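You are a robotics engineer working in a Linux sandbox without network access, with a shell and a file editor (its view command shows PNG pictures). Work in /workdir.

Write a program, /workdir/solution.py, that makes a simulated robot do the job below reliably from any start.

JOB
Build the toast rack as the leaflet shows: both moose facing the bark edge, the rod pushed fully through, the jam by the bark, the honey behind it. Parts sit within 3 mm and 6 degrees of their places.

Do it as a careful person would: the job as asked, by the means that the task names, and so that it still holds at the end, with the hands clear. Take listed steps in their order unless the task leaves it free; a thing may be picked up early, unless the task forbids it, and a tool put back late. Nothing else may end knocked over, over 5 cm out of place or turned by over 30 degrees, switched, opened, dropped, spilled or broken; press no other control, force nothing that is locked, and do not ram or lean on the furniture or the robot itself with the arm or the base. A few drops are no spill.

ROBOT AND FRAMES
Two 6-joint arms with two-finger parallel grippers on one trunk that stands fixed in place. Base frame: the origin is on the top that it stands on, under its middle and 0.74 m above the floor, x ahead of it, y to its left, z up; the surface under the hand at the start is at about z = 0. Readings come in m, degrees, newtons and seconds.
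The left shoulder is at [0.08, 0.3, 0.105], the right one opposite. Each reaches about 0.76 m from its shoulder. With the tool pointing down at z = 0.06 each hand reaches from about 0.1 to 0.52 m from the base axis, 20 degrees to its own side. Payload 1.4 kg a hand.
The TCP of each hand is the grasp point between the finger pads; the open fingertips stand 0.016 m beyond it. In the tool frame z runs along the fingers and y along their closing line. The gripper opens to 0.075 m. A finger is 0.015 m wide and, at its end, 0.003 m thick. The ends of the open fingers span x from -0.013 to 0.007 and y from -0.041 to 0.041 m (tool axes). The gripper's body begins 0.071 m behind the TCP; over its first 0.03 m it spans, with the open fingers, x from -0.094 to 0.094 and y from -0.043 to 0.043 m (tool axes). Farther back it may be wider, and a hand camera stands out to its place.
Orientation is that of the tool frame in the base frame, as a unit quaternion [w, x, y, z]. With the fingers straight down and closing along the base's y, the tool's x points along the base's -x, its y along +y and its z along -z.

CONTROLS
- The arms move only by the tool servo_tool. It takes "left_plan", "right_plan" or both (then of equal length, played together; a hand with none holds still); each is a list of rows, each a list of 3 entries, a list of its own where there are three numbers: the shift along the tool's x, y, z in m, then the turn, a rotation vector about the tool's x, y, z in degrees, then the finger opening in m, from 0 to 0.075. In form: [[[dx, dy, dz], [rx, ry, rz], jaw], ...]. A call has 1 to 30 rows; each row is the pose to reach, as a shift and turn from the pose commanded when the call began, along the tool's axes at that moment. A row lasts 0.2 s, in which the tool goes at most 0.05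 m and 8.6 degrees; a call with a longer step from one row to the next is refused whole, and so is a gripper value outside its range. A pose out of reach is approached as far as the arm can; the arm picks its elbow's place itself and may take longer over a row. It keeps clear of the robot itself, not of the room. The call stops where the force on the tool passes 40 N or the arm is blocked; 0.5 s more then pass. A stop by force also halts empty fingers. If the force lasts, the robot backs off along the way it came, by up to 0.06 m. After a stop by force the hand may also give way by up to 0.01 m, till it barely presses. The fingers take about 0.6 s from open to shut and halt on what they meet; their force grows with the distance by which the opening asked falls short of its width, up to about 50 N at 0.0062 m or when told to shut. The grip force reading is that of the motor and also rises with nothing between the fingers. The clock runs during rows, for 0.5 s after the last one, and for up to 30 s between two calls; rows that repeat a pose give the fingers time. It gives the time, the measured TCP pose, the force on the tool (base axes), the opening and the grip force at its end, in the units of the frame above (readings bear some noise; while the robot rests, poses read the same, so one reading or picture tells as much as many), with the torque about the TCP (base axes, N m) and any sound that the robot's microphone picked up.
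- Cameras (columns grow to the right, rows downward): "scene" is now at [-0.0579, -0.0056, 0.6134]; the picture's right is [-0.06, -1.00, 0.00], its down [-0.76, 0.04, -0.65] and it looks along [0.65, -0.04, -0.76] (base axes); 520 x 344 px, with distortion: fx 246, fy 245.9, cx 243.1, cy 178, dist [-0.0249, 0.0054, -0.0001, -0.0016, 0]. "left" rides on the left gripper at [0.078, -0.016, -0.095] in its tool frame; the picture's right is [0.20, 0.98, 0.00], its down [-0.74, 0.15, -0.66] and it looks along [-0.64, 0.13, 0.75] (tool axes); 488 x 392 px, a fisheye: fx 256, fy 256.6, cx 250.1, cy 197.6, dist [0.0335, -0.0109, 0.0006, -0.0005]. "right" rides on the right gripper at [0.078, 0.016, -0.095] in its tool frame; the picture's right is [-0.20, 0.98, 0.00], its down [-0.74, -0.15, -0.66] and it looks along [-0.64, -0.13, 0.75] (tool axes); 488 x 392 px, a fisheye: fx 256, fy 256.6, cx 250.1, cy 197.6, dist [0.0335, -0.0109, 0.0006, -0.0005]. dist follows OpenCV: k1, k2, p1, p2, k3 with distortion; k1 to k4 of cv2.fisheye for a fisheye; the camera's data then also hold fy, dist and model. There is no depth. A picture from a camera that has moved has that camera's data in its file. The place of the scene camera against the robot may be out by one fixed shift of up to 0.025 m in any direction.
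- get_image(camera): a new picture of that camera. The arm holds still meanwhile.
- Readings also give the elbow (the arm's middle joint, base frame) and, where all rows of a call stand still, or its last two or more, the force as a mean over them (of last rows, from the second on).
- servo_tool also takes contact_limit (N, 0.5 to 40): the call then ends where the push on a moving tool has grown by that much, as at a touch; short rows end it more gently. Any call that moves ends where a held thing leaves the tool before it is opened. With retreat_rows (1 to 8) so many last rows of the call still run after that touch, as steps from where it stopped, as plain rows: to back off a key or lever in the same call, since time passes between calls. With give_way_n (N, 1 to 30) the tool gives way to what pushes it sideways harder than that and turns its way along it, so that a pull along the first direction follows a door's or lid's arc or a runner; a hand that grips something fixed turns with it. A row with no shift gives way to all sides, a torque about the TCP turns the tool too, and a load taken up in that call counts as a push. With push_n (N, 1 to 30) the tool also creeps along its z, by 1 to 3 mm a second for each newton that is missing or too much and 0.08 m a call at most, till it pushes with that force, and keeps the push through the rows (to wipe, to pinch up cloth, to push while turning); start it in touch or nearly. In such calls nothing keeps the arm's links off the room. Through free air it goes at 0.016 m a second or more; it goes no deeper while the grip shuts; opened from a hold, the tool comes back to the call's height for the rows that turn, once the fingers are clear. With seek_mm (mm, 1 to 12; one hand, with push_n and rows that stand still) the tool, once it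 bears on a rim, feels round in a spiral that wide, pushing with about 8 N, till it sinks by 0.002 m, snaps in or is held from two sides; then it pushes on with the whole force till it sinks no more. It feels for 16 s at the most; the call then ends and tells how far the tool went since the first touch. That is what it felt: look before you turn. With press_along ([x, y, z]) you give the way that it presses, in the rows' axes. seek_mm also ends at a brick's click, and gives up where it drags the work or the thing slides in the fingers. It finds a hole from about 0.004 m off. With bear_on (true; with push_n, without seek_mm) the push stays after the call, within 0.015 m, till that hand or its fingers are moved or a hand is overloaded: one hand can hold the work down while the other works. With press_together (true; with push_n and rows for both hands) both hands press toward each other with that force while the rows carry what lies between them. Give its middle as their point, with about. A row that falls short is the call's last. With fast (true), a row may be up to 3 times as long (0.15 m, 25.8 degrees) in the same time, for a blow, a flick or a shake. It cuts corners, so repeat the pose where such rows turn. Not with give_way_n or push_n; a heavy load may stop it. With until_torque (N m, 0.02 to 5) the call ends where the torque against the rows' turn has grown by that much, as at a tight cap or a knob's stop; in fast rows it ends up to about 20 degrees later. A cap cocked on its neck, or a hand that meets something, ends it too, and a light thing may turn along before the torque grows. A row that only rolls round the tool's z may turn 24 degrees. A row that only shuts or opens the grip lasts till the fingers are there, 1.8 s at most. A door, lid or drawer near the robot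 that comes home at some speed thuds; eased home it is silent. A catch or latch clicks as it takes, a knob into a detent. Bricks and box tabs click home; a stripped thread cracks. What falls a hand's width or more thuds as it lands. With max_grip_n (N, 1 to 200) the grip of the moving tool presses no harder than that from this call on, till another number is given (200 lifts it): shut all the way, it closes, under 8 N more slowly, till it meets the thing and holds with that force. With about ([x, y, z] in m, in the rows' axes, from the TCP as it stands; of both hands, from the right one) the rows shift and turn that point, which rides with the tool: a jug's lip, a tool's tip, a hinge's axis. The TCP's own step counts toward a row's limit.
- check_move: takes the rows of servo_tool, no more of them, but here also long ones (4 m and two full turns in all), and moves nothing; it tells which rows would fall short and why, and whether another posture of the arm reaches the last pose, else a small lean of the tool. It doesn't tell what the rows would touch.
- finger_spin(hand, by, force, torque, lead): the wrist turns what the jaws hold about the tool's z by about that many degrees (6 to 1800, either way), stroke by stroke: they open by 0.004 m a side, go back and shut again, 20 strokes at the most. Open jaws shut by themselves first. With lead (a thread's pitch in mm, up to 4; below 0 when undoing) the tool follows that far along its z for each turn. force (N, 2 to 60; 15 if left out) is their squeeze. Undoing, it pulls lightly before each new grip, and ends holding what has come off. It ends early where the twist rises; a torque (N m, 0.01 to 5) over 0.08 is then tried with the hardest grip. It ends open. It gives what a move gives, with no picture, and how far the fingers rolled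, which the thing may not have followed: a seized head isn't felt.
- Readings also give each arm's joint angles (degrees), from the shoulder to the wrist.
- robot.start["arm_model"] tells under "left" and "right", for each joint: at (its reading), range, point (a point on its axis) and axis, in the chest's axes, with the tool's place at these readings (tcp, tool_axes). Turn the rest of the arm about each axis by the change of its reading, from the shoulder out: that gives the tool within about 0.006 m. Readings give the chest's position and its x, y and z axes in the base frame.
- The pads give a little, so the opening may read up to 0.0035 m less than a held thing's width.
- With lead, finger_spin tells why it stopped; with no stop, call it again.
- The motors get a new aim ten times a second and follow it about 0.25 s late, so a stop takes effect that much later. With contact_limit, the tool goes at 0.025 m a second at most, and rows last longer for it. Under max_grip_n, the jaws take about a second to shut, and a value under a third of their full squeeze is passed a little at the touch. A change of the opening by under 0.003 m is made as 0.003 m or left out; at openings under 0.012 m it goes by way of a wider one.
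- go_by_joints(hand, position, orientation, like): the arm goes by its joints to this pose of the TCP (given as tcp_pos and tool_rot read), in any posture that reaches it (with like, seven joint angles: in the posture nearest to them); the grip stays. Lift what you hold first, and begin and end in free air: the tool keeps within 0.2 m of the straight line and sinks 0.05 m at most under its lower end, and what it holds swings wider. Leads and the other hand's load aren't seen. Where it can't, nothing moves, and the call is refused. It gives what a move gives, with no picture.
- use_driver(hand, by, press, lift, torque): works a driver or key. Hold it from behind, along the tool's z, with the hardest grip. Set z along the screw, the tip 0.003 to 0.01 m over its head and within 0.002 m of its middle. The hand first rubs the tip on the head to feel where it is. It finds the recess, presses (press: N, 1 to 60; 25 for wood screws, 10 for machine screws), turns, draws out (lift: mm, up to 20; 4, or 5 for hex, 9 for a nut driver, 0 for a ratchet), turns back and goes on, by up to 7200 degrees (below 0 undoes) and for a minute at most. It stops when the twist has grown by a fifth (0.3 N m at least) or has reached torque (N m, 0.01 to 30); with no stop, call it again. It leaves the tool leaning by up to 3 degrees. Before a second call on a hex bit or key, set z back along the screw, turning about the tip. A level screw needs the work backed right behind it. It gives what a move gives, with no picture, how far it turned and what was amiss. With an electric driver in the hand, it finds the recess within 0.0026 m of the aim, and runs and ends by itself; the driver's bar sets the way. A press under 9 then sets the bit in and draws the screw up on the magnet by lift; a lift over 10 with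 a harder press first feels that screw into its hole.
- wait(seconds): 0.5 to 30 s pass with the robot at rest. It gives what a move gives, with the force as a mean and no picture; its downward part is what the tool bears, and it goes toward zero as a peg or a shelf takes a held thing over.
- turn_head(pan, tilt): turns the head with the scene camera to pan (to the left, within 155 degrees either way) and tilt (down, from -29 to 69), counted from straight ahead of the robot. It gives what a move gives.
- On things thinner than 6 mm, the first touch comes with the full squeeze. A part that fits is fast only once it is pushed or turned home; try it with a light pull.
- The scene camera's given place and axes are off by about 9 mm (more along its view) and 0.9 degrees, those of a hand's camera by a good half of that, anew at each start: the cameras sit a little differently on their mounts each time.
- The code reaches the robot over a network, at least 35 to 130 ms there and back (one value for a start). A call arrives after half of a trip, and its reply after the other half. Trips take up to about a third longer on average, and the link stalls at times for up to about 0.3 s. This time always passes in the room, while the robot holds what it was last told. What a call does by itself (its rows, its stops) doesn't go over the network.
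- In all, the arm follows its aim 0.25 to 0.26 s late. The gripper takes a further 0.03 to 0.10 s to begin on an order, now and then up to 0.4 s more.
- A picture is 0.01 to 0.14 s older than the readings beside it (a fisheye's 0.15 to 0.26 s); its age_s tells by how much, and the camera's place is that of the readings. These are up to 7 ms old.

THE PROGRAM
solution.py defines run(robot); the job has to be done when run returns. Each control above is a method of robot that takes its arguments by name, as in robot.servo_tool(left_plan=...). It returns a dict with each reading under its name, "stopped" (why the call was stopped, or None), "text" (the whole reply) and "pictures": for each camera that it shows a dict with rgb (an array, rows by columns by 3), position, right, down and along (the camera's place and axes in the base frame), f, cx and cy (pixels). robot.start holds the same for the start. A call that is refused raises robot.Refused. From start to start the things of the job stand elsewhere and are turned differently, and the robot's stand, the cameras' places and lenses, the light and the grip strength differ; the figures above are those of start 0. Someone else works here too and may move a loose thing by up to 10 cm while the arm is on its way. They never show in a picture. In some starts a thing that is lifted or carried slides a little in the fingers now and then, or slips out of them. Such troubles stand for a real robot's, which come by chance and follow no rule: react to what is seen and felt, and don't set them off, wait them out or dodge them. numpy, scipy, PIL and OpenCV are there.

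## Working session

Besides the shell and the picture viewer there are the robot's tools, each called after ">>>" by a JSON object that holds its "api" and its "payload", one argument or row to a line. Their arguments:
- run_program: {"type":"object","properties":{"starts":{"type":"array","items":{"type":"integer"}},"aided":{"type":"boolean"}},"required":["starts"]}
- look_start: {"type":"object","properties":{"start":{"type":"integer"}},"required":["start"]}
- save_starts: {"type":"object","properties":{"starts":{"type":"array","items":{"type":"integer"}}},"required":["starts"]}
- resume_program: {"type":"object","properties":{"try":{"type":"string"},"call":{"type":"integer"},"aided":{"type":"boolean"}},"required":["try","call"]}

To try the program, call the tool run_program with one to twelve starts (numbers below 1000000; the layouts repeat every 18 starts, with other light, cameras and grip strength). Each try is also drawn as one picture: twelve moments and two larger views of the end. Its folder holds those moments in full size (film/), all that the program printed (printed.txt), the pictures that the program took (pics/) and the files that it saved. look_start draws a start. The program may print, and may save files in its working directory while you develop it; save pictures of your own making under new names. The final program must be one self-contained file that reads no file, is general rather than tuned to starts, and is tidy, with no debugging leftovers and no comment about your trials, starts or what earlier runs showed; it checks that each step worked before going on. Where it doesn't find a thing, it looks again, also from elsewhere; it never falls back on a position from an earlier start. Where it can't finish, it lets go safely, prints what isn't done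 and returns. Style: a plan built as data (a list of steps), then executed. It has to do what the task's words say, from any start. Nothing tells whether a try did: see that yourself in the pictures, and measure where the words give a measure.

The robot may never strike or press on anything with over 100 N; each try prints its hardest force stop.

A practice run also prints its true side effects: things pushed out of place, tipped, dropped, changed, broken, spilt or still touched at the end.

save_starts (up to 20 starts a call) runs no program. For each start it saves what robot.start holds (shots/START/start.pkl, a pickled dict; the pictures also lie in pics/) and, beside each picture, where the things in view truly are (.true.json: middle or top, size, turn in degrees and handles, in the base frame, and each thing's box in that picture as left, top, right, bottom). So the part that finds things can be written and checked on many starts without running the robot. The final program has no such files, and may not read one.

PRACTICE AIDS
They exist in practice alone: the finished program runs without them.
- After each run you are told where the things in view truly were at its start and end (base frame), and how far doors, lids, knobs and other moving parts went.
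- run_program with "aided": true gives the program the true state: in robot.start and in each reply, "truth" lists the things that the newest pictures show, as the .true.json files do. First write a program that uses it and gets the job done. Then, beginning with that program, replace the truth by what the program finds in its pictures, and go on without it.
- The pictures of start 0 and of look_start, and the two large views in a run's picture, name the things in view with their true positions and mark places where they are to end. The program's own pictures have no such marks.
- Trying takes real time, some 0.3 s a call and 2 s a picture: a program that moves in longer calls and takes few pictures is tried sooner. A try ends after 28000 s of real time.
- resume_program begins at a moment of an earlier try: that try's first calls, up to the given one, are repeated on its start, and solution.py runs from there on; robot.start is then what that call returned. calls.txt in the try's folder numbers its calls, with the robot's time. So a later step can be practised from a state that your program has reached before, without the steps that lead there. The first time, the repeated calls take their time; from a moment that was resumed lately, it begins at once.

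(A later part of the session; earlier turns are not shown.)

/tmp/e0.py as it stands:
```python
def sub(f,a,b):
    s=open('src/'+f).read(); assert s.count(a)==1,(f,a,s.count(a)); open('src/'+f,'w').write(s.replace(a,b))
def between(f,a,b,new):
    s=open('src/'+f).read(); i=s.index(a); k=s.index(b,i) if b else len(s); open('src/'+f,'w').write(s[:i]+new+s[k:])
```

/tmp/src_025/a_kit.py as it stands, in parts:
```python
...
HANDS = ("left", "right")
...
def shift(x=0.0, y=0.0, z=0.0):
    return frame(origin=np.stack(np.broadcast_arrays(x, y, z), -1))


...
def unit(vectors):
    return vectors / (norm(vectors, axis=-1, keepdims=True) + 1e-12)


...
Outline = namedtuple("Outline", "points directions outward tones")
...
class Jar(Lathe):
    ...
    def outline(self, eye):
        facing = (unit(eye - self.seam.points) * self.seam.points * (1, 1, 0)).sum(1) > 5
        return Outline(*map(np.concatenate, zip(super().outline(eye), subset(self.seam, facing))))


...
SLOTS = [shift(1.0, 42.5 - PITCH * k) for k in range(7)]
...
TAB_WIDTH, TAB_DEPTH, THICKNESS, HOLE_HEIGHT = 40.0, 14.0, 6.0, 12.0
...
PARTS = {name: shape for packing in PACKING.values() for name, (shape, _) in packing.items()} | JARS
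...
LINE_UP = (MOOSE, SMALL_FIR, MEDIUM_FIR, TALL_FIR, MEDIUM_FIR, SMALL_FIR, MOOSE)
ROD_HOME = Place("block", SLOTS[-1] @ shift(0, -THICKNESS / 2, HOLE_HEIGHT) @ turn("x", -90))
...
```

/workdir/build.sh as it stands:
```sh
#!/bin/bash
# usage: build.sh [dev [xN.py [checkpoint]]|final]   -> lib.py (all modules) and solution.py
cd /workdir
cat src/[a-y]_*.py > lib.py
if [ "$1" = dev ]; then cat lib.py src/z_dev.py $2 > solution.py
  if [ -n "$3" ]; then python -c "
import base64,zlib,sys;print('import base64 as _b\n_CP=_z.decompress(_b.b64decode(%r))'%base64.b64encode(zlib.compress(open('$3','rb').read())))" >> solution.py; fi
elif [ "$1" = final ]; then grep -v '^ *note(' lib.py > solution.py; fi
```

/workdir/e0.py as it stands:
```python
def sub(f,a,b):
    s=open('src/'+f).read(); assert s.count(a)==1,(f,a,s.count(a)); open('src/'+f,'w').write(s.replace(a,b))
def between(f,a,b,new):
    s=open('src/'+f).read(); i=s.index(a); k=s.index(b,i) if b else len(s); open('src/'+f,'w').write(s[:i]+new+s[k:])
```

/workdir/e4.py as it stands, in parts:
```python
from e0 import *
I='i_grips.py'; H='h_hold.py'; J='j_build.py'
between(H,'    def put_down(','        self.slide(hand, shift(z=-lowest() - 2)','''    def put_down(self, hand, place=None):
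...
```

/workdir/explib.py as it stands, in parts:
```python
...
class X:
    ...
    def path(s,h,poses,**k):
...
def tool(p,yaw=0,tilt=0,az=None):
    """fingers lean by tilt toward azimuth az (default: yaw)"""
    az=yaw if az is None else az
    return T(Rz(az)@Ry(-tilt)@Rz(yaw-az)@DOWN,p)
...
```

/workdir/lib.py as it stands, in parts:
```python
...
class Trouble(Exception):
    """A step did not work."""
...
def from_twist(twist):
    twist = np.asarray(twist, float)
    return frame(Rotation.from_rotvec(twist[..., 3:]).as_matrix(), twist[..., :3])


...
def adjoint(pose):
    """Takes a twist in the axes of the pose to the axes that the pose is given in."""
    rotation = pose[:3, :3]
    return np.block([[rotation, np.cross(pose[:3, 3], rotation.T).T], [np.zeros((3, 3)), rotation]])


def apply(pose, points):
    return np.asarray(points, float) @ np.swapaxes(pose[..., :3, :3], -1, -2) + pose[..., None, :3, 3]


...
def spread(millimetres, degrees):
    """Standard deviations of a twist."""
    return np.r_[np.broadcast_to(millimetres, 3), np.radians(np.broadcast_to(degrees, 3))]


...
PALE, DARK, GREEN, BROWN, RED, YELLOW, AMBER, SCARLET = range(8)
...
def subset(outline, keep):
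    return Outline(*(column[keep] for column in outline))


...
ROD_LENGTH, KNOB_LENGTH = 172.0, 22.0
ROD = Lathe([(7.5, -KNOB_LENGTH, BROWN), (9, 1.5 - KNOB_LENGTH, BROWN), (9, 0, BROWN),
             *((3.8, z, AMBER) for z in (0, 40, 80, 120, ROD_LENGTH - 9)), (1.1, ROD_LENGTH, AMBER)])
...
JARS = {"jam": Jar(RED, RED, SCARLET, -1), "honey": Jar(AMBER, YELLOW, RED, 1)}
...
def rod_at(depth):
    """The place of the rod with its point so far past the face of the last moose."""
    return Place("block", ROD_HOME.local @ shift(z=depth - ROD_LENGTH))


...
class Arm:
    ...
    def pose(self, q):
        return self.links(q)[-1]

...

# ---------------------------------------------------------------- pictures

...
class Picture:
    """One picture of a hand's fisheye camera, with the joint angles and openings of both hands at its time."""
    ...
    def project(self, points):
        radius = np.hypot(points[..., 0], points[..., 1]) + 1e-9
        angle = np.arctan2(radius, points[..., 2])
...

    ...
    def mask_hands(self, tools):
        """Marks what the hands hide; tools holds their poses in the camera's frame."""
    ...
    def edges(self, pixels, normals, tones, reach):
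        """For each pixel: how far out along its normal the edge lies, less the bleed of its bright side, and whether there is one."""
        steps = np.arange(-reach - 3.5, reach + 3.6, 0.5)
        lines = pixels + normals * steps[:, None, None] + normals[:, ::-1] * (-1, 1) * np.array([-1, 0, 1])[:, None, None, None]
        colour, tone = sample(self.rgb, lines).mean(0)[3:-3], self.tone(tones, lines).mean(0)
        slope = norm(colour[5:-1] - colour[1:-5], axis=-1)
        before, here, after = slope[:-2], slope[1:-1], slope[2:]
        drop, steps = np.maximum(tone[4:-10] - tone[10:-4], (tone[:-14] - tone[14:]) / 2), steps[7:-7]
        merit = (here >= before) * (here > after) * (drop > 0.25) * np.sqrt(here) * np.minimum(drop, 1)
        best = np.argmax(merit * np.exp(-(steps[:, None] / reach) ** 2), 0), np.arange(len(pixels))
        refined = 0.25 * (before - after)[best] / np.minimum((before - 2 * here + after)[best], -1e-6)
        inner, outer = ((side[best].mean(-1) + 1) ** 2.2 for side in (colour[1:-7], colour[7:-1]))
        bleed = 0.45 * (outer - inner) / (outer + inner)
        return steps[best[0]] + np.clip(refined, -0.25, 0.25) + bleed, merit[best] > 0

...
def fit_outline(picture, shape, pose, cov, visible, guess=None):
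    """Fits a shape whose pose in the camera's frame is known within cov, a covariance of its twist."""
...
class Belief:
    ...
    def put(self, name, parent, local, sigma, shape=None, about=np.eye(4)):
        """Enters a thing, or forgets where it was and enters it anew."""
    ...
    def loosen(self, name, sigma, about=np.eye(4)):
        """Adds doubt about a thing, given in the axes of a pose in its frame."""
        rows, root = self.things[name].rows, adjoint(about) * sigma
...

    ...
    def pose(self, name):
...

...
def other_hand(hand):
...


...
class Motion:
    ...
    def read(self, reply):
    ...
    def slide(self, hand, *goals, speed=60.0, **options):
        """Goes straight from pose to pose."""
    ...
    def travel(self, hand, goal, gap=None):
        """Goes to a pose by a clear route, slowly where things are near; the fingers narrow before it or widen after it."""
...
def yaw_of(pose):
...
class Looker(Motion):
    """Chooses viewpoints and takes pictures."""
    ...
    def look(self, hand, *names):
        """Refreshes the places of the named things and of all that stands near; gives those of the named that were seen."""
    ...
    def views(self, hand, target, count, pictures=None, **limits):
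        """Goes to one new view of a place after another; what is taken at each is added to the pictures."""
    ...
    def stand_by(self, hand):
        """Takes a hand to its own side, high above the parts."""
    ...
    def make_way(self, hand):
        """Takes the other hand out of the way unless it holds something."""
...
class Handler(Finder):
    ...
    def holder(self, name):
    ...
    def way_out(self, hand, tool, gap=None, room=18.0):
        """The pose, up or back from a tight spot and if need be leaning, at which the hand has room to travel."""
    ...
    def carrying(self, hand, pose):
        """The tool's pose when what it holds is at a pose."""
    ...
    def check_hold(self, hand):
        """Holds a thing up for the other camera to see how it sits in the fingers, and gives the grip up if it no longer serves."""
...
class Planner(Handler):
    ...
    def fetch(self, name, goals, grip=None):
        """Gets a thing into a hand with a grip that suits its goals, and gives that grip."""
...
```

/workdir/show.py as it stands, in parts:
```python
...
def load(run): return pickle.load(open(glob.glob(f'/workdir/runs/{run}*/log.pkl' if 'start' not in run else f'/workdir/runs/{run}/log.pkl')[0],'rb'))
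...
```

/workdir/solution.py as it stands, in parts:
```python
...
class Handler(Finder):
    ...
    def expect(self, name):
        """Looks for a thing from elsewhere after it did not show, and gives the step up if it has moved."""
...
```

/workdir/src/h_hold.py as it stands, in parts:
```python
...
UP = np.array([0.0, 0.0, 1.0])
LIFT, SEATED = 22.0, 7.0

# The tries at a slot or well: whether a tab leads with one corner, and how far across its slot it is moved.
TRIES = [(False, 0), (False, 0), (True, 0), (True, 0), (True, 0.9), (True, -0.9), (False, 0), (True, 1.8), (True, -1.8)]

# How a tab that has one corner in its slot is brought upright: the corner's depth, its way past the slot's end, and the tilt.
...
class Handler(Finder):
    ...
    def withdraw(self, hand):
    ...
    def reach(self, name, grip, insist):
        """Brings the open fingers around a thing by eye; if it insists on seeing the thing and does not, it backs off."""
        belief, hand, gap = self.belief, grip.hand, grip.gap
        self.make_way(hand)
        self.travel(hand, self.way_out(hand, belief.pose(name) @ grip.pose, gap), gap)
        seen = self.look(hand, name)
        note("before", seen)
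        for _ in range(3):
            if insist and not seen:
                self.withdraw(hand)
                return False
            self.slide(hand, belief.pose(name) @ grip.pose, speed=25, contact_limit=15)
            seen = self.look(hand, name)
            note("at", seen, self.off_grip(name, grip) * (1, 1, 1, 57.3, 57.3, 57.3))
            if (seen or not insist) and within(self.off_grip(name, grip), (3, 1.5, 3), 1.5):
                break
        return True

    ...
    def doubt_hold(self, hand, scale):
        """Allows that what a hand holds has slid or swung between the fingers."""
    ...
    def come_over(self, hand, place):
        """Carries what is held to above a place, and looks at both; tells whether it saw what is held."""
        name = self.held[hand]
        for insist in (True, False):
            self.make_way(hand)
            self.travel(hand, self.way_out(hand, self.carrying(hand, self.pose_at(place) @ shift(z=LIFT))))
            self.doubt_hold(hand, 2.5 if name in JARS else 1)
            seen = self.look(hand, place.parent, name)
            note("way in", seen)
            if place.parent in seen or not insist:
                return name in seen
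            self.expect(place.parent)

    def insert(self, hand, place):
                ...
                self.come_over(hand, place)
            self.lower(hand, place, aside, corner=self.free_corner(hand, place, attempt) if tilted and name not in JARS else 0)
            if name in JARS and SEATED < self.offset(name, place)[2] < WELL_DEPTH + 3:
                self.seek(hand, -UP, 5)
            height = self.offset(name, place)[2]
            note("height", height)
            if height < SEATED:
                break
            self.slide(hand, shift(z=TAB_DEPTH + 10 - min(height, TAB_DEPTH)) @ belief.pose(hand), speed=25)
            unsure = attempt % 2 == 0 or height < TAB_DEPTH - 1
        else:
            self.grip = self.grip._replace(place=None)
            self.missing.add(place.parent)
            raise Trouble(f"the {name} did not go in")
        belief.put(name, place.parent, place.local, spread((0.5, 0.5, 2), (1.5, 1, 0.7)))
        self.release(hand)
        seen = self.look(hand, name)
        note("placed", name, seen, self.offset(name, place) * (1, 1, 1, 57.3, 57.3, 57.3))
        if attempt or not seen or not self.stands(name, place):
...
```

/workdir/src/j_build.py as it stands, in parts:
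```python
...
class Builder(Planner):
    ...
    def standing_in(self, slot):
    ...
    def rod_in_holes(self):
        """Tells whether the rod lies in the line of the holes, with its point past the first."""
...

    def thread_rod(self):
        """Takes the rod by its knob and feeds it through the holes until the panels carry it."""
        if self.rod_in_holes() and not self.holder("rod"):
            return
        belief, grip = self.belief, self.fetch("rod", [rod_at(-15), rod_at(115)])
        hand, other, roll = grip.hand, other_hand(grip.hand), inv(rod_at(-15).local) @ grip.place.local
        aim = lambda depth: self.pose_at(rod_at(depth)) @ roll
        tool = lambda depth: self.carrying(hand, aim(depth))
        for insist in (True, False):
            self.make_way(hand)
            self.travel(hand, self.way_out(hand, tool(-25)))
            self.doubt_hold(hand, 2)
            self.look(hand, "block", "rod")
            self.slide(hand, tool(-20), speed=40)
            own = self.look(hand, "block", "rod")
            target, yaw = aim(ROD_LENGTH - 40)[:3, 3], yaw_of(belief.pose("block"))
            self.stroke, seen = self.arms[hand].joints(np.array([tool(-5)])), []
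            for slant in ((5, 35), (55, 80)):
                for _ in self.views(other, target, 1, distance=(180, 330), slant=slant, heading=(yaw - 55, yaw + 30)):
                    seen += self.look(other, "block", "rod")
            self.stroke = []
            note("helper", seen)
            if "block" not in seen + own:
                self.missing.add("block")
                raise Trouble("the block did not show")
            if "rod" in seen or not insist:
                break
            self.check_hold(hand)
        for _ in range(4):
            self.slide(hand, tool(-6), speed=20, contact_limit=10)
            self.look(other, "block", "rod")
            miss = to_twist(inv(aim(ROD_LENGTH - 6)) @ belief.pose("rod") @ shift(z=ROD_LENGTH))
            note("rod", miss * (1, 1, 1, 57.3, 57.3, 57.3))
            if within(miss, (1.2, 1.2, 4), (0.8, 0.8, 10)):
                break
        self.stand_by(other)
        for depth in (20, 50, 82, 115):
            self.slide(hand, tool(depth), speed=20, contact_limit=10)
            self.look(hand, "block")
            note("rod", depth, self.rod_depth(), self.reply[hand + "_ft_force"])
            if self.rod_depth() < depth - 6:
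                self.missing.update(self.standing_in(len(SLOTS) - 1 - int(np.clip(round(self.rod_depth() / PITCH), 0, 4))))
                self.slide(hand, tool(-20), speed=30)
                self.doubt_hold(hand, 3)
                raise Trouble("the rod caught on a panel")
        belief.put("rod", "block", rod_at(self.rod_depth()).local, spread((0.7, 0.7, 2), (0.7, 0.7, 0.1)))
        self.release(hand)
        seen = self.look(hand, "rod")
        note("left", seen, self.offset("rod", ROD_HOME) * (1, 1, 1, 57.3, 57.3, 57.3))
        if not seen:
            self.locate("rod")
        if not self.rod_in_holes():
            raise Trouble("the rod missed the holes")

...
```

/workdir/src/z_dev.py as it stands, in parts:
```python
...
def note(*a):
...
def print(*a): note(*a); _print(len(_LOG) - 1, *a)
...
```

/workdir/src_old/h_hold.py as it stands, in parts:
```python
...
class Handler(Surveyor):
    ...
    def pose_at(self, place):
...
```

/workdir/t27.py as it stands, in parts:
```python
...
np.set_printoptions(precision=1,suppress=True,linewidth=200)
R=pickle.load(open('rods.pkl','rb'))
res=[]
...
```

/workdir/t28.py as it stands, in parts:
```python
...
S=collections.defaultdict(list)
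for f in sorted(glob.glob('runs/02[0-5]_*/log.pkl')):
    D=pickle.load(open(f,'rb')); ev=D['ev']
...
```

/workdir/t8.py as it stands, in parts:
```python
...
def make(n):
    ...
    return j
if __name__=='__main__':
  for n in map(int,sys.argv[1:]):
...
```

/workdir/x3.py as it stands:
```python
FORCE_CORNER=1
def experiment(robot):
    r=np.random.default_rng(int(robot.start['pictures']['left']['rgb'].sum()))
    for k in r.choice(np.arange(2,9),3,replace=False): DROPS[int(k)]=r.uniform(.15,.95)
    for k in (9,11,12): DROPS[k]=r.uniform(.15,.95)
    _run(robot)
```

View /workdir/v/a.png

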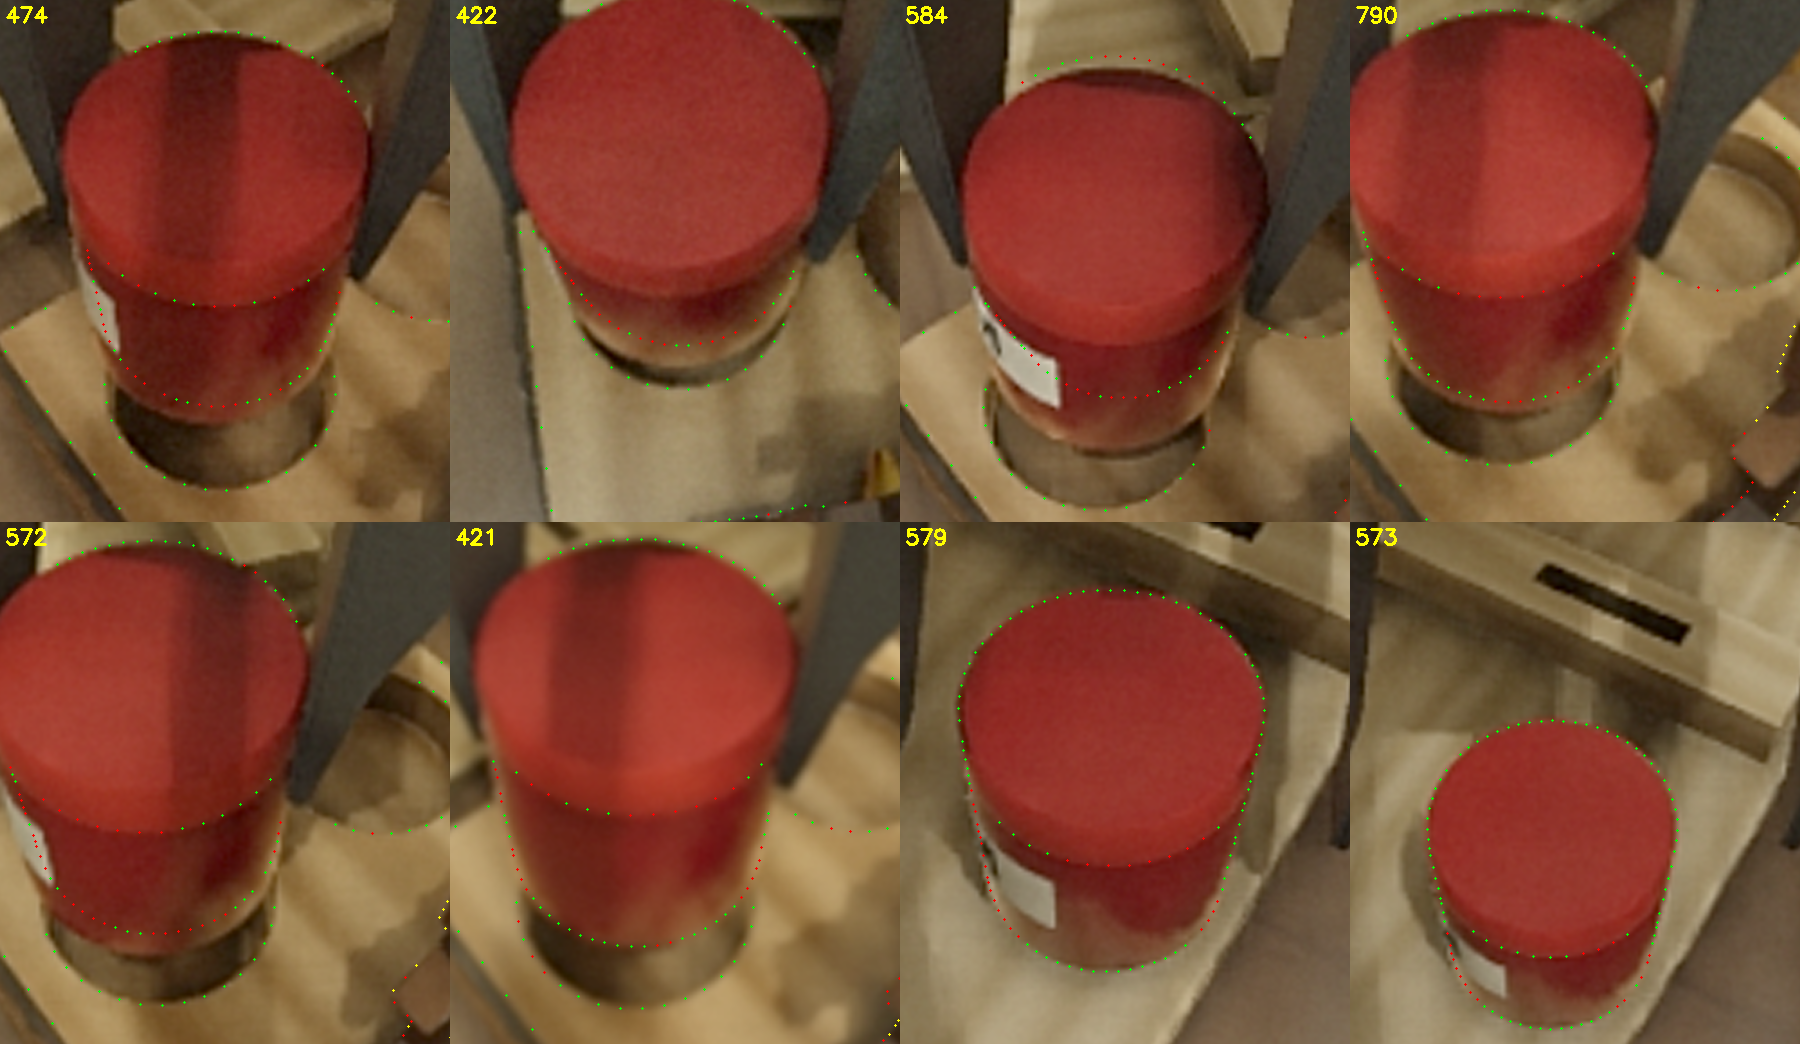

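```bash
cd /workdir && cat > t29.py <<'E'
import glob,pickle,os
from lib import *
np.set_printoptions(precision=2,suppress=True,linewidth=200)
if not os.path.exists('heldjars.pkl'):
  out=[]
  for f in sorted(glob.glob('runs/02[0-5]_*/log.pkl')):
    D=pickle.load(open(f,'rb')); ev=D['ev']; fresh=False
    for i,e in enumerate(ev):
        t=e.get('text','')
        if t.startswith('shut'): fresh=True
        if t.startswith('way in'):
            fits=[x for x in ev[max(i-16,0):i] if x['kind']=='fit' and x['pic']==e['n']]
            if len(fits)>1 and fits[1]['name'] in JARS and fresh:
                x=fits[1]; out.append((f[5:-8],e['n'],x,D['log'][e['n']][2]['pictures'][x['hand']]))
            fresh=False
  pickle.dump(out,open('heldjars.pkl','wb'))
R=pickle.load(open('heldjars.pkl','rb'))
res={}
for run,n,x,data in R:
    p=Picture(data,x['hand'],x['joints'],x['gap']); tool=inv(x['poses'][x['name']])@x['poses'][x['hand']]
    p.mask_hands({x['hand']:x['pose']@tool if x['ok'] else x['pose']@inv(from_twist(x['fit'][0]))@tool})
    prior=x['pose']@inv(from_twist(x['fit'][0]))
    for key,scale,lid in (('all 2.5',2.5,0),('all 1',1,0),('lid 2.5',2.5,1),('lid 1',1,1)):
        root=adjoint(tool)*np.hypot(scale*spread((1,.1,1),(.1,1.5,.1)),spread((.8,.4,.8),(.35,.75,.35))); cov=root@root.T
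        f=fit_outline(p,JARS[x['name']],prior,cov,lambda o,_:subset(o,o.points[:,2]>(14 if lid else -99)))
        foot=apply(from_twist(f.twist),[(0,0,-24.5)])[0]-(0,0,-24.5)
        res.setdefault((x['name'],key),[]).append((*(foot@tool[:3,:3]),f.share,f.count,n))
for k,v in res.items():
    v=np.array(v); print(k,len(v),'foot median',np.median(v[:,:3],0),'abs x 50/90/max',np.percentile(abs(v[:,0]),[50,90,100]),'share',np.percentile(v[:,3],[0,10,50]),'count',np.percentile(v[:,4],[0,10,50]))
for name in JARS:
  for r in res[name,'lid 1']:
    if r[3]<.7 or norm(r[:3])>2: print(name,np.array(r))
E
python t29.py
```

```text
('jam', 'all 2.5') 29 foot median [-0.16  0.11 -0.32] abs x 50/90/max [ 0.84  4.88 10.32] share [0.54 0.63 0.7 ] count [34.  37.8 53. ]
('jam', 'all 1') 29 foot median [-0.02  0.2  -0.31] abs x 50/90/max [0.63 3.09 4.57] share [0.58 0.62 0.72] count [42.  46.2 54. ]
('jam', 'lid 2.5') 29 foot median [-1.13  0.35  0.26] abs x 50/90/max [1.22 2.39 3.32] share [0.64 0.72 0.82] count [21.  23.8 27. ]
('jam', 'lid 1') 29 foot median [-0.69  0.31 -0.01] abs x 50/90/max [0.72 1.32 1.76] share [0.61 0.72 0.82] count [20. 22. 27.]
('honey', 'all 2.5') 27 foot median [ 0.35  0.15 -0.49] abs x 50/90/max [0.47 1.28 3.31] share [0.67 0.71 0.81] count [33.  51.6 59. ]
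('honey', 'all 1') 27 foot median [ 0.33  0.12 -0.47] abs x 50/90/max [0.46 1.27 3.29] share [0.64 0.71 0.84] count [33.  50.6 60. ]
('honey', 'lid 2.5') 27 foot median [-0.47  0.3   0.31] abs x 50/90/max [0.88 2.19 4.86] share [0.6  0.69 0.91] count [21.  23.6 30. ]
('honey', 'lid 1') 27 foot median [-0.27  0.26  0.05] abs x 50/90/max [0.57 1.25 2.45] share [0.62 0.68 0.9 ] count [21.  23.2 31. ]
jam [  0.28   0.23   0.47   0.67  22.   468.  ]
jam [ -0.97   0.27   0.34   0.61  20.   354.  ]
jam [ -1.76   0.33  -0.33   0.65  22.   426.  ]
honey [ -0.85   0.36  -0.03   0.63  22.   410.  ]
honey [ -1.45   0.47   2.12   0.89  33.   630.  ]
honey [ -2.45   0.2    0.19   0.65  22.   384.  ]
honey [  0.68   0.09  -0.25   0.62  21.   480.  ]
```

```bash
cd /workdir && cat > e5.py <<'E'
from e0 import *
sub('a_kit.py','''        facing = (unit(eye - self.seam.points) * self.seam.points * (1, 1, 0)).sum(1) > 5
        return Outline(*map(np.concatenate, zip(super().outline(eye), subset(self.seam, facing))))
''','''        """From close above only the lid counts, for there the glass mirrors what is around it."""
        facing = (unit(eye - self.seam.points) * self.seam.points * (1, 1, 0)).sum(1) > 5
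        outline = Outline(*map(np.concatenate, zip(super().outline(eye), subset(self.seam, facing))))
        return subset(outline, outline.points[:, 2] > 14) if 0.7 * norm(eye) < eye[2] < 150 else outline
''')
sub('h_hold.py','self.doubt_hold(hand, 2.5 if name in JARS else 1)','self.doubt_hold(hand, 1)')
sub('h_hold.py','''LIFT, SEATED = 22.0, 7.0
''','''LIFT, SEATED = 22.0, 7.0

# How far a push may have shifted the block or a board.
JOLT = spread((1, 1, 0), (0, 0, 0.4))
''')
sub('h_hold.py','''            self.slide(hand, shift(z=TAB_DEPTH + 10 - min(height, TAB_DEPTH)) @ belief.pose(hand), speed=25)
''','''            self.slide(hand, shift(z=TAB_DEPTH + 10 - min(height, TAB_DEPTH)) @ belief.pose(hand), speed=25)
            belief.loosen(place.parent, JOLT / 2)
''')
sub('j_build.py','''                self.doubt_hold(hand, 3)
''','''                self.doubt_hold(hand, 3)
                belief.loosen("block", 2 * JOLT)
''')
sub('j_build.py','''            self.withdraw(hand)
            belief.put("rod", "block", ROD_HOME.local''','''            self.withdraw(hand)
            belief.loosen("block", JOLT)
            belief.put("rod", "block", ROD_HOME.local''')
E
python e5.py; ./build.sh; cat > t30.py <<'E'
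"""helper views for the rod"""
from t8 import *
from multiprocessing import Pool
def one(n):
    j=make(n); b=j.belief; left=[k for k in PARTS if PARTS[k] in LINE_UP]
    for s,sh in enumerate(LINE_UP):
        k=next(k for k in left if PARTS[k] is sh); left.remove(k); b.put(k,'block',SLOTS[s],spread(.1,.1))
    for h in HANDS: j.stand_by(h)
    out=[]; ov=Looker.view
    class Stop(Exception): pass
    def view(hand,target,**k):
        if j.stroke:
            for slant,head,dist in TESTS:
                yaw=yaw_of(b.pose('block')); r=[]
                for rep in range(3):
                    ok=ov(j,hand,target,distance=dist,slant=slant,heading=(yaw+head[0],yaw+head[1])); e=apply(inv(j.pose_at(ROD_HOME)),[b.pose(hand+' camera')[:3,3]])[0]
                    r.append(f'{np.degrees(np.arctan2(abs(e[0]),-e[1])):.0f}' if ok else '--'); j.stand_by(hand)
                out.append(','.join(r)+f' ({norm(b.pose(hand+" camera")[:3,3]-target):.0f})'*0)
            raise Stop
        return ov(j,hand,target,**k)
    j.view=view
    try: j.thread_rod()
    except Stop: pass
    return f'{n} {j.grip.hand} '+' | '.join(out)
TESTS=[((5,35),(-55,30),(180,330)),((0,30),(-110,30),(180,360)),((30,50),(-55,30),(180,330)),((55,80),(-55,30),(180,330)),((65,85),(-55,30),(180,330))]
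if __name__=='__main__':
    with Pool(4) as p:
        for r in p.imap(one,range(18)): print(r,flush=True)
E
nproc; OMP_NUM_THREADS=1 timeout 550 python t30.py
```

```text
2multiprocessing.pool.RemoteTraceback: 
"""
Traceback (most recent call last):
  File "/workdir/t30.py", line 22, in one
    try: j.thread_rod()
         ~~~~~~~~~~~~^^
  File "/workdir/lib.py", line 2064, in thread_rod
    for _ in self.views(other, target, 1, distance=(180, 330), slant=slant, heading=(yaw - 55, yaw + 30)):
             ~~~~~~~~~~^^^^^^^^^^^^^^^^^^^^^^^^^^^^^^^^^^^^^^^^^^^^^^^^^^^^^^^^^^^^^^^^^^^^^^^^^^^^^^^^^^
  File "/workdir/lib.py", line 1277, in views
    if self.view(hand, target, unlike=pictures, **limits):
       ~~~~~~~~~^^^^^^^^^^^^^^^^^^^^^^^^^^^^^^^^^^^^^^^^^
  File "/workdir/t30.py", line 12, in view
    if j.stroke:
       ^^^^^^^^
ValueError: The truth value of an array with more than one element is ambiguous. Use a.any() or a.all()
"""

The above exception was the direct cause of the following exception:

Traceback (most recent call last):
  File "/workdir/t30.py", line 28, in <module>
    for r in p.imap(one,range(18)): print(r,flush=True)
             ~~~~~~^^^^^^^^^^^^^^^
ValueError: The truth value of an array with more than one element is ambiguous. Use a.any() or a.all()
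```

```bash
cd /workdir && wc -l lib.py && sed -i 's/if j.stroke:/if len(j.stroke):/; s/Pool(4)/Pool(2)/' t30.py && OMP_NUM_THREADS=1 timeout 570 python t30.py
```

```text
2223 lib.py
0 right --,--,-- | --,--,-- | 45,41,47 | 76,78,62 | 82,68,66
1 right 33,27,31 | 11,13,10 | 43,39,44 | 61,57,56 | 64,63,73
2 right 35,28,33 | 29,21,28 | 35,47,39 | 55,62,62 | 77,66,75
3 right 35,30,33 | 29,29,29 | 48,47,39 | 54,62,62 | 78,68,68
4 right 35,26,32 | 28,1,28 | 48,47,39 | 56,69,62 | 77,65,75
5 right 35,28,32 | 25,1,28 | 48,47,39 | 56,69,62 | 77,76,75
6 right 35,28,32 | 28,1,28 | 41,47,39 | 56,69,62 | 66,59,75
7 right 35,30,33 | 29,29,28 | 48,47,39 | 54,61,52 | 66,62,68
8 right 35,--,33 | --,--,-- | 48,48,44 | 79,66,56 | 67,59,83
9 right 35,28,33 | 29,29,20 | 41,47,39 | 56,69,62 | 67,67,75
10 right --,--,-- | --,--,-- | 45,41,45 | 76,78,56 | 75,83,83
11 right 35,28,32 | 28,1,28 | 48,47,39 | 56,69,62 | 66,65,75
12 right 35,33,33 | 6,--,-- | 48,37,44 | 62,69,62 | 77,83,75
13 right --,--,-- | --,--,-- | 42,46,45 | 78,68,71 | 82,76,73
14 right --,--,-- | --,--,-- | 45,41,44 | 76,78,62 | 82,77,66
15 right 35,30,33 | 29,29,28 | 48,40,40 | 54,62,62 | 66,68,69
16 right --,--,-- | --,--,-- | 45,41,44 | 76,78,62 | 82,83,78
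17 right 35,30,34 | --,--,-- | 48,48,44 | 71,66,56 | 66,65,73
```

```bash
cd /workdir && cat > t31.py <<'E'
import pickle,sys,re
src=open('lib.py').read()
V={'base':src,'narrow0':src.replace("(drop > 0.25) *","(drop > 0.25) * (tone[4:-10] > tone[10:-4]) *"),'narrow.1':src.replace("(drop > 0.25) *","(drop > 0.25) * (tone[4:-10] > tone[10:-4] + 0.1) *")}
R=[r for r in pickle.load(open('rods.pkl','rb')) if r[2]=='left']
for key,s in V.items():
    g={}; exec(s,g); globals().update({k:v for k,v in g.items() if not k.startswith('__')}); res=[]
    for run,n,hand,data,joints,gaps,pose,fit,sd,px in R:
      p=Picture(data,hand,joints,gaps); rng=np.random.default_rng(n)
      for rep in range(3):
        root=adjoint(shift(z=-11))*spread(1.5,(.8,.8,.1)); prior=pose@from_twist(root@rng.normal(size=6))
        f=fit_outline(p,ROD,prior,root@root.T,lambda o,t:subset(o,norm(p.project(apply(prior@from_twist(t),o.points))[:,None]-px,axis=-1).min(1)<6) if len(o.points) else o); q=prior@from_twist(f.twist)
        zs=np.arange(100,160,3.); ax=np.c_[0*zs,0*zs,zs]; c=p.project(apply(q,ax)); d=unit(p.project(apply(q,ax+(0,0,1)))-c); nr=d[:,::-1]*(-1,1)
        dist=norm(apply(q,ax),axis=1); w=3.8/dist*256; keep=norm(c[:,None]-px,axis=-1).min(1)<w+3.5
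        if keep.sum()<12: continue
        t=np.arange(-2.6,2.61,.04); L=c[keep]+nr[keep]*w[keep,None]*t[:,None,None]
        tone=p.tone(np.full(keep.sum(),AMBER),L); k=np.minimum(tone,np.percentile(tone[np.abs(t)<.8],30,axis=0)); gr=np.gradient(k,axis=0)
        def edge(side):
            m=np.maximum(-gr*side,0)**2*((t*side>0.2)&(t*side<2))[:,None]; return (m*t[:,None]).sum(0)/(m.sum(0)+1e-12)
        res.append((abs(np.median((edge(1)+edge(-1))/2))*3.8,f.share))
    A=np.array(res); print(key,len(A),'centre',np.percentile(A[:,0],[50,90,97,100]).round(2),'share',np.percentile(A[:,1],[0,5,25,50]).round(2),'off>1: shares',A[A[:,0]>1,1].round(2))
E
python t31.py
```

```text
base 213 centre [0.26 0.68 0.86 1.42] share [0.53 0.64 0.74 0.82] off>1: shares [0.89 0.88 0.88 0.66]
narrow0 213 centre [0.29 0.7  0.87 1.32] share [0.43 0.6  0.69 0.76] off>1: shares [0.65 0.7  0.68 0.73 0.53]
narrow.1 213 centre [0.3  0.7  0.87 1.33] share [0.38 0.58 0.68 0.76] off>1: shares [0.7  0.69 0.67 0.52]
```

```bash
cd /workdir && cat > e5.py <<'E'
from e0 import *
between('j_build.py','''    def thread_rod(self):''','''        for _ in range(4):
            self.slide(hand, tool(-6)''','''    def thread_rod(self):
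        """Takes the rod by its knob and feeds it through the holes until the panels carry it."""
        if self.rod_in_holes() and not self.holder("rod"):
            return
        belief, grip = self.belief, self.fetch("rod", [rod_at(-15), rod_at(115)])
        hand, other, roll = grip.hand, other_hand(grip.hand), inv(rod_at(-15).local) @ grip.place.local
        aim = lambda depth: self.pose_at(rod_at(depth)) @ roll
        tool = lambda depth: self.carrying(hand, aim(depth))
        rack = ["block", *self.standing_in(len(SLOTS) - 1)]
        for insist in (True, False):
            self.make_way(hand)
            self.travel(hand, self.way_out(hand, tool(-25)))
            self.doubt_hold(hand, 2)
            self.look(hand, "rod")
            self.slide(hand, tool(-20), speed=40)
            target, yaw = aim(ROD_LENGTH - 40)[:3, 3], yaw_of(belief.pose("block"))
            self.stroke, seen = self.arms[hand].joints(np.array([tool(-5)])), []
            for slant in ((5, 30), (32, 48), (65, 85)):
                for _ in self.views(other, target, 1, distance=(180, 330), slant=slant, heading=(yaw - 55, yaw + 30)):
                    seen += self.look(other, *rack, "rod")
            self.stroke = []
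            note("helper", seen)
            if not set(rack) & set(seen):
                self.missing.add("block")
                raise Trouble("the rack did not show")
            if "rod" in seen or not insist:
                break
            self.check_hold(hand)
''')
sub('j_build.py','''            self.look(other, "block", "rod")
            miss''','''            self.look(other, *rack, "rod")
            miss''')
E
python e5.py; sed -n '/def thread_rod/,/def push_rod/p' src/j_build.py | sed -n 22,50p; ./build.sh; (OMP_NUM_THREADS=1 python t8.py 0 1 3 5 10 > t8a.out 2>&1 &  OMP_NUM_THREADS=1 python t8.py 13 2 12 16 9 > t8b.out 2>&1; wait); cat t8a.out t8b.out
```

```text
            note("helper", seen)
            if not set(rack) & set(seen):
                self.missing.add("block")
                raise Trouble("the rack did not show")
            if "rod" in seen or not insist:
                break
            self.check_hold(hand)
        for _ in range(4):
            self.slide(hand, tool(-6), speed=20, contact_limit=10)
            self.look(other, *rack, "rod")
            miss = to_twist(inv(aim(ROD_LENGTH - 6)) @ belief.pose("rod") @ shift(z=ROD_LENGTH))
            note("rod", miss * (1, 1, 1, 57.3, 57.3, 57.3))
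            if within(miss, (1.2, 1.2, 4), (0.8, 0.8, 10)):
                break
        self.stand_by(other)
        for depth in (20, 50, 82, 115):
            self.slide(hand, tool(depth), speed=20, contact_limit=10)
            self.look(hand, "block")
            note("rod", depth, self.rod_depth(), self.reply[hand + "_ft_force"])
            if self.rod_depth() < depth - 6:
                self.missing.update(self.standing_in(len(SLOTS) - 1 - int(np.clip(round(self.rod_depth() / PITCH), 0, 4))))
                self.slide(hand, tool(-20), speed=30)
                self.doubt_hold(hand, 3)
                belief.loosen("block", 2 * JOLT)
                raise Trouble("the rod caught on a panel")
        belief.put("rod", "block", rod_at(self.rod_depth()).local, spread((0.7, 0.7, 2), (0.7, 0.7, 0.1)))
        self.release(hand)
        seen = self.look(hand, "rod")
        note("left", seen, self.offset("rod", ROD_HOME) * (1, 1, 1, 57.3, 57.3, 57.3))
0 cpu 20 rows 1180 l1.00 r1.00 r1.00 r1.00 r1.00 l1.00 l1.00 r0.95 l0.80 l0.80
1 cpu 18 rows 1304 l1.00 l1.00 r1.00 r1.00 l1.00 l1.00 l1.00* r0.80 r0.56 l0.80 l0.80
3 cpu 18 rows 1241 l1.00 l1.00 r1.00 r1.00 r1.00 l1.00* l0.78 l1.00 r0.74 l0.80 l0.80
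5 cpu 17 rows 1285 l1.00 l1.00 l1.00 r1.00 l1.00 l1.00 l1.00* r0.77 r0.74 l0.72 l0.80
10 cpu 22 rows 1204 l1.00 r1.00 r1.00 r1.00 r1.00 r1.00 l1.00 r0.95 l0.80 l0.80
13 cpu 21 rows 1335 l1.00 r1.00 r1.00 r1.00 r1.00 r1.00 l1.00* r0.58 r0.91 l0.80 l0.80
2 cpu 16 rows 1317 l1.00 l1.00 l1.00 r1.00 l1.00 l1.00 l1.00* r0.77 r0.74 l0.80 l0.79
12 cpu 17 rows 1333 l1.00 r1.00 r1.00 r1.00 r1.00 l1.00* l0.78 l1.00 r0.74 l0.80 l0.80
16 cpu 22 rows 1223 l1.00 r1.00 r1.00 r1.00 r1.00 r1.00 l1.00 r0.95 l0.80 l0.35
9 cpu 16 rows 1237 l1.00 l1.00 l1.00 l1.00 l1.00 l1.00 l1.00* r0.75 r0.74 l0.80 l0.80
```

```bash
cd /workdir && cat > e5.py <<'E'
from e0 import *
sub('j_build.py','''            if not set(rack) & set(seen):
                self.missing.add("block")
                raise Trouble("the rack did not show")
            if "rod" in seen or not insist:
                break
            self.check_hold(hand)
''','''            if not insist or "rod" in seen and set(rack) & set(seen):
                break
            self.expect("block")
            self.check_hold(hand)
''')
E
python e5.py; ./build.sh dev x0.py; python -c "import ast;ast.parse(open('solution.py').read())"
```

```text
(no output)
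```

>>> {"api": "run_program", "payload": {
  "starts": [57,67]
}}

```text
start 57: the program ran to its end; ended at 680 s after 425 calls; force stops 0; side effects: none; picture: runs/026_start57/film.png
truly, at the start (base frame, m): slotted maple block middle [0.319, 0.113, 0.017], turned -84.0 degrees; moose end panel middle [0.34, 0.448, 0.065], turned -90.0 degrees; small fir divider middle [0.357, -0.111, 0.058], turned -94.0 degrees; medium fir divider middle [0.442, -0.116, 0.068], turned -94.0 degrees; tall fir divider middle [0.425, 0.332, 0.078], turned -90.0 degrees; medium fir divider middle [0.435, -0.232, 0.068], turned -94.0 degrees; small fir divider middle [0.35, -0.227, 0.058], turned -94.0 degrees; moose end panel middle [0.34, 0.332, 0.065], turned -90.0 degrees; brass tie rod middle [0.255, -0.163, 0.027], turned -94.0 degrees; mini jam jar middle [0.433, 0.216, 0.025], turned 3.0 degrees; mini honey jar middle [0.175, 0.459, 0.025], turned -84.0 degrees; fir parts board middle [0.349, -0.169, 0.014], turned -94.0 degrees; moose parts board middle [0.335, 0.39, 0.013], turned -90.0 degrees; leaflet middle [0.597, 0.085, 0.133], turned -89.0 degrees; cracker pack middle [0.28, -0.537, 0.011], turned -88.0 degrees; marshmallow pack middle [0.18, -0.553, 0.012], turned -94.0 degrees
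truly, at the end (base frame, m): slotted maple block middle [0.319, 0.113, 0.017], turned -84.0 degrees; moose end panel middle [0.316, 0.156, 0.073], turned 6.0 degrees; small fir divider middle [0.318, 0.13, 0.066], turned 6.0 degrees; medium fir divider middle [0.327, 0.053, 0.076], turned -174.0 degrees; tall fir divider middle [0.324, 0.078, 0.086], turned -174.0 degrees; medium fir divider middle [0.321, 0.104, 0.076], turned -174.0 degrees; small fir divider middle [0.33, 0.027, 0.066], turned -174.0 degrees; moose end panel middle [0.332, 0.001, 0.073], turned 6.0 degrees; brass tie rod middle [0.325, 0.073, 0.044], turned -84.0 degrees; mini jam jar middle [0.28, 0.206, 0.045], turned -10.0 degrees; mini honey jar middle [0.337, 0.214, 0.045], turned -97.0 degrees; moose parts board middle [0.335, 0.39, 0.013], turned -90.0 degrees; cracker pack middle [0.28, -0.537, 0.011], turned -88.0 degrees; marshmallow pack middle [0.18, -0.553, 0.012], turned -94.0 degrees; fir parts board middle [0.349, -0.169, 0.014], turned -94.0 degrees; milk chocolate middle [0.095, -0.555, 0.008], turned -87.0 degrees
truly, parts that move: brown pizza box left lid wing turns from 90 (shut) to 0 (open) degrees: 0 at the start, 0 to 0 on the way, 0 at the end; brown pizza box left side turns from 90 (shut) to 0 (open) degrees: 0 at the start, 0 to 0 on the way, 0 at the end; brown pizza box left back ear turns from 90 (shut) to 0 (open) degrees: 0 at the start, 0 to 0 on the way, 0 at the end
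425 The toast rack is built.
cpu 56 calls 426 time 680

start 67: the program ran to its end; ended at 691 s after 424 calls; force stops 0; side effects: none; picture: runs/026_start67/film.png
truly, at the start (base frame, m): slotted maple block middle [0.332, 0.011, 0.017], turned -64.0 degrees; moose end panel middle [0.34, 0.351, 0.065], turned -90.0 degrees; small fir divider middle [0.33, -0.216, 0.058], turned -86.0 degrees; medium fir divider middle [0.415, -0.21, 0.068], turned -86.0 degrees; tall fir divider middle [0.426, 0.235, 0.078], turned -90.0 degrees; medium fir divider middle [0.422, -0.326, 0.068], turned -86.0 degrees; small fir divider middle [0.337, -0.331, 0.058], turned -86.0 degrees; moose end panel middle [0.341, 0.235, 0.065], turned -90.0 degrees; brass tie rod middle [0.235, -0.28, 0.027], turned -86.0 degrees; mini jam jar middle [0.264, 0.204, 0.035], turned -145.0 degrees; mini honey jar middle [0.383, 0.31, 0.035], turned -177.0 degrees; moose parts board middle [0.336, 0.293, 0.013], turned -90.0 degrees; fir parts board middle [0.329, -0.274, 0.014], turned -86.0 degrees; leaflet middle [0.6, 0.004, 0.133], turned -95.0 degrees; cracker pack middle [0.28, -0.637, 0.011], turned -88.0 degrees; marshmallow pack middle [0.18, -0.653, 0.012], turned -94.0 degrees
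truly, at the end (base frame, m): slotted maple block middle [0.332, 0.011, 0.017], turned -64.0 degrees; moose end panel middle [0.314, 0.05, 0.073], turned 26.0 degrees; small fir divider middle [0.371, -0.067, 0.066], turned -154.0 degrees; medium fir divider middle [0.36, -0.043, 0.076], turned -155.0 degrees; tall fir divider middle [0.348, -0.02, 0.086], turned -154.0 degrees; medium fir divider middle [0.337, 0.004, 0.076], turned 26.0 degrees; small fir divider middle [0.326, 0.027, 0.066], turned 26.0 degrees; moose end panel middle [0.381, -0.09, 0.073], turned 26.0 degrees; brass tie rod middle [0.351, -0.025, 0.044], turned -64.0 degrees; mini jam jar middle [0.264, 0.086, 0.045], turned -111.0 degrees; mini honey jar middle [0.316, 0.111, 0.045], turned -82.0 degrees; moose parts board middle [0.336, 0.293, 0.013], turned -90.0 degrees; fir parts board middle [0.329, -0.274, 0.014], turned -86.0 degrees; cracker pack middle [0.28, -0.637, 0.011], turned -88.0 degrees; marshmallow pack middle [0.18, -0.653, 0.012], turned -94.0 degrees; milk chocolate middle [0.095, -0.655, 0.008], turned -87.0 degrees
424 The toast rack is built.
cpu 57 calls 425 time 691
```

```bash
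cd /workdir && ls runs/025_start57 | grep trouble | tr '\n' ' '; python show.py 025_start57 notes 280 330 | cut -c1-170; ./build.sh dev x0.py runs/025_start57/cp_trouble_301.pkl
```

```text
cp_trouble_301.pkl cp_trouble_319.pkl cp_trouble_321.pkl cp_trouble_323.pkl cp_trouble_325.pkl cp_trouble_327.pkl cp_trouble_329.pkl cp_trouble_331.pkl cp_trouble_333.pkl cp_trouble_335.pkl cp_trouble_337.pkl cp_trouble_339.pkl cp_trouble_341.pkl cp_trouble_343.pkl cp_trouble_345.pkl cp_trouble_347.pkl cp_trouble_349.pkl 282 # hover 0 0 [ 0.6  0.1  0.3  0.1 -0.3  0.1]
285 # hover 0 0 [ 1.3 -0.9  1.9 -0.  -0.3  0.1]
286 # down 14.7 [2.2, -1.4, 4.4]
286 # height -0.7
290 # placed second moose ['second moose'] [ 0.  -0.1 -0.1 -0.1  0.  -0.3]
290 # take rod 0.91 right [ -0.   -5.8 -12.6] [0.  1.  0.3] 18.0 block
295 # before ['rod']
298 # at ['rod'] [-0.   0.8 -0.4 -0.  -0.2 -0. ]
299 # shut 17.5
301 # STOP 5 (right hand): the held thing left the tool; the commanded  []
301 # Setback at 'thread the rod through the panels': the rod slipped out of the right hand
319 # loose rod [ 313.  -140.1   25. ] True [ 324.9 -155.2   15.6] [-0.8 -0.1  0.6] [-0.1  1.  -0. ] None
319 # take rod 0.0 left [ -6.   0. -11.] [1. 0. 0.] 18.0 block
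319 # Setback at 'thread the rod through the panels': no grip picks the rod up
321 # take rod 0.0 left [ -6.   0. -11.] [1. 0. 0.] 18.0 block
321 # Setback at 'thread the rod through the panels': no grip picks the rod up
323 # take rod 0.0 left [ -6.   0. -11.] [1. 0. 0.] 18.0 block
323 # Setback at 'thread the rod through the panels': no grip picks the rod up
325 # take rod 0.0 left [ -6.   0. -11.] [1. 0. 0.] 18.0 block
325 # Setback at 'thread the rod through the panels': no grip picks the rod up
327 # take rod 0.0 left [ -6.   0. -11.] [1. 0. 0.] 18.0 block
327 # Setback at 'thread the rod through the panels': no grip picks the rod up
329 # take rod 0.0 left [ -6.   0. -11.] [1. 0. 0.] 18.0 block
329 # Setback at 'thread the rod through the panels': no grip picks the rod up
```

>>> {"api": "resume_program", "payload": {
  "try": "025_start57",
  "call": 301
}}

```text
start 57: the program ran to its end; ended at 823 s after 203 calls; force stops 0; side effects: none; picture: runs/027_start57/film.png
truly, at the start (base frame, m): slotted maple block middle [0.319, 0.113, 0.017], turned -84.0 degrees; moose end panel middle [0.34, 0.448, 0.065], turned -90.0 degrees; small fir divider middle [0.357, -0.111, 0.058], turned -94.0 degrees; medium fir divider middle [0.442, -0.116, 0.068], turned -94.0 degrees; tall fir divider middle [0.425, 0.332, 0.078], turned -90.0 degrees; medium fir divider middle [0.435, -0.232, 0.068], turned -94.0 degrees; small fir divider middle [0.35, -0.227, 0.058], turned -94.0 degrees; moose end panel middle [0.34, 0.332, 0.065], turned -90.0 degrees; brass tie rod middle [0.255, -0.163, 0.027], turned -94.0 degrees; mini jam jar middle [0.433, 0.216, 0.025], turned 3.0 degrees; mini honey jar middle [0.175, 0.459, 0.025], turned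 -84.0 degrees; fir parts board middle [0.349, -0.169, 0.014], turned -94.0 degrees; moose parts board middle [0.335, 0.39, 0.013], turned -90.0 degrees; leaflet middle [0.597, 0.085, 0.133], turned -89.0 degrees; cracker pack middle [0.28, -0.537, 0.011], turned -88.0 degrees; marshmallow pack middle [0.18, -0.553, 0.012], turned -94.0 degrees
truly, at the end (base frame, m): slotted maple block middle [0.319, 0.113, 0.017], turned -84.0 degrees; moose end panel middle [0.315, 0.155, 0.073], turned 6.0 degrees; small fir divider middle [0.318, 0.13, 0.066], turned -174.0 degrees; medium fir divider middle [0.327, 0.053, 0.076], turned -174.0 degrees; tall fir divider middle [0.324, 0.078, 0.086], turned -174.0 degrees; medium fir divider middle [0.321, 0.104, 0.076], turned -174.0 degrees; small fir divider middle [0.33, 0.027, 0.066], turned -174.0 degrees; moose end panel middle [0.332, 0.001, 0.073], turned 6.0 degrees; brass tie rod middle [0.324, 0.073, 0.044], turned -84.0 degrees; mini jam jar middle [0.281, 0.206, 0.045], turned -10.0 degrees; mini honey jar middle [0.338, 0.214, 0.045], turned -87.0 degrees; moose parts board middle [0.335, 0.39, 0.013], turned -90.0 degrees; cracker pack middle [0.28, -0.537, 0.011], turned -88.0 degrees; marshmallow pack middle [0.18, -0.553, 0.012], turned -94.0 degrees; fir parts board middle [0.349, -0.169, 0.014], turned -94.0 degrees; milk chocolate middle [0.095, -0.555, 0.008], turned -87.0 degrees
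truly, parts that move: brown pizza box left back ear turns from 90 (shut) to 0 (open) degrees: 0 at the start, 0 to 0 on the way, 0 at the end; brown pizza box left side turns from 90 (shut) to 0 (open) degrees: 0 at the start, 0 to 0 on the way, 0 at the end; brown pizza box left lid wing turns from 90 (shut) to 0 (open) degrees: 0 at the start, 0 to 0 on the way, 0 at the end
203 The toast rack is built.
cpu 33 calls 204 time 823
```

```bash
cd /workdir && ./build.sh dev x3.py; python show.py 027_start57 notes 0 110 | cut -c1-150 | head -40
```

```text
16 # loose rod [ 316.9 -132.7   25. ] True [ 323.5 -154.1   16.3] [ 0.7  0.1 -0.7] [-0.1  1.  -0. ] None
16 # take rod 0.0 right [ 7.5 -8.9 71.9] [-0.6  0.7  0.3] 7.6 None
21 # before ['rod']
24 # at ['rod'] [-0.4  0.2 -0.9  0.1 -0.2  0.2]
25 # shut 6.7
27 # pass (array([258.9,  87.5, 125.8]), array([ 10. ,   5.8, 131.9]), array([-0.8, -0.5,  0.3]), None)
35 # before ['rod']
38 # at ['rod'] [ 2.  -0.6  0.8 -0.   0.4 -0.3]
39 # shut 6.7
52 # second opinion True [-1.2 -1.7  3.2 -0.5  0.2  0.1]
53 # pass (array([427.5, -73.2, 257.8]), array([ -1. ,   5.7, -12.6]), array([ 0.2, -1. ,  0.3]), 'block')
60 # before ['rod']
63 # at ['rod'] [-0.4  0.3 -0.5  0.1 -0.1  0.1]
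64 # shut 17.5
77 # second opinion True [ 0.5 -2.1  3.   0.2 -0.   0. ]
91 # helper ['block', 'second moose', 'rod', 'block', 'second moose', 'rod', 'block', 'second moose', 'rod']
94 # rod [ 0.2  0.8  1.  -0.3  0.   0.3]
98 # rod 20 20.16 [-0.4, -0.9, -1.8]
101 # rod 50 51.08 [-1.0, -0.4, -0.9]
104 # rod 82 81.29 [-0.2, -0.5, -1.1]
107 # rod 115 112.81 [-1.5, -1.2, -2.5]
```

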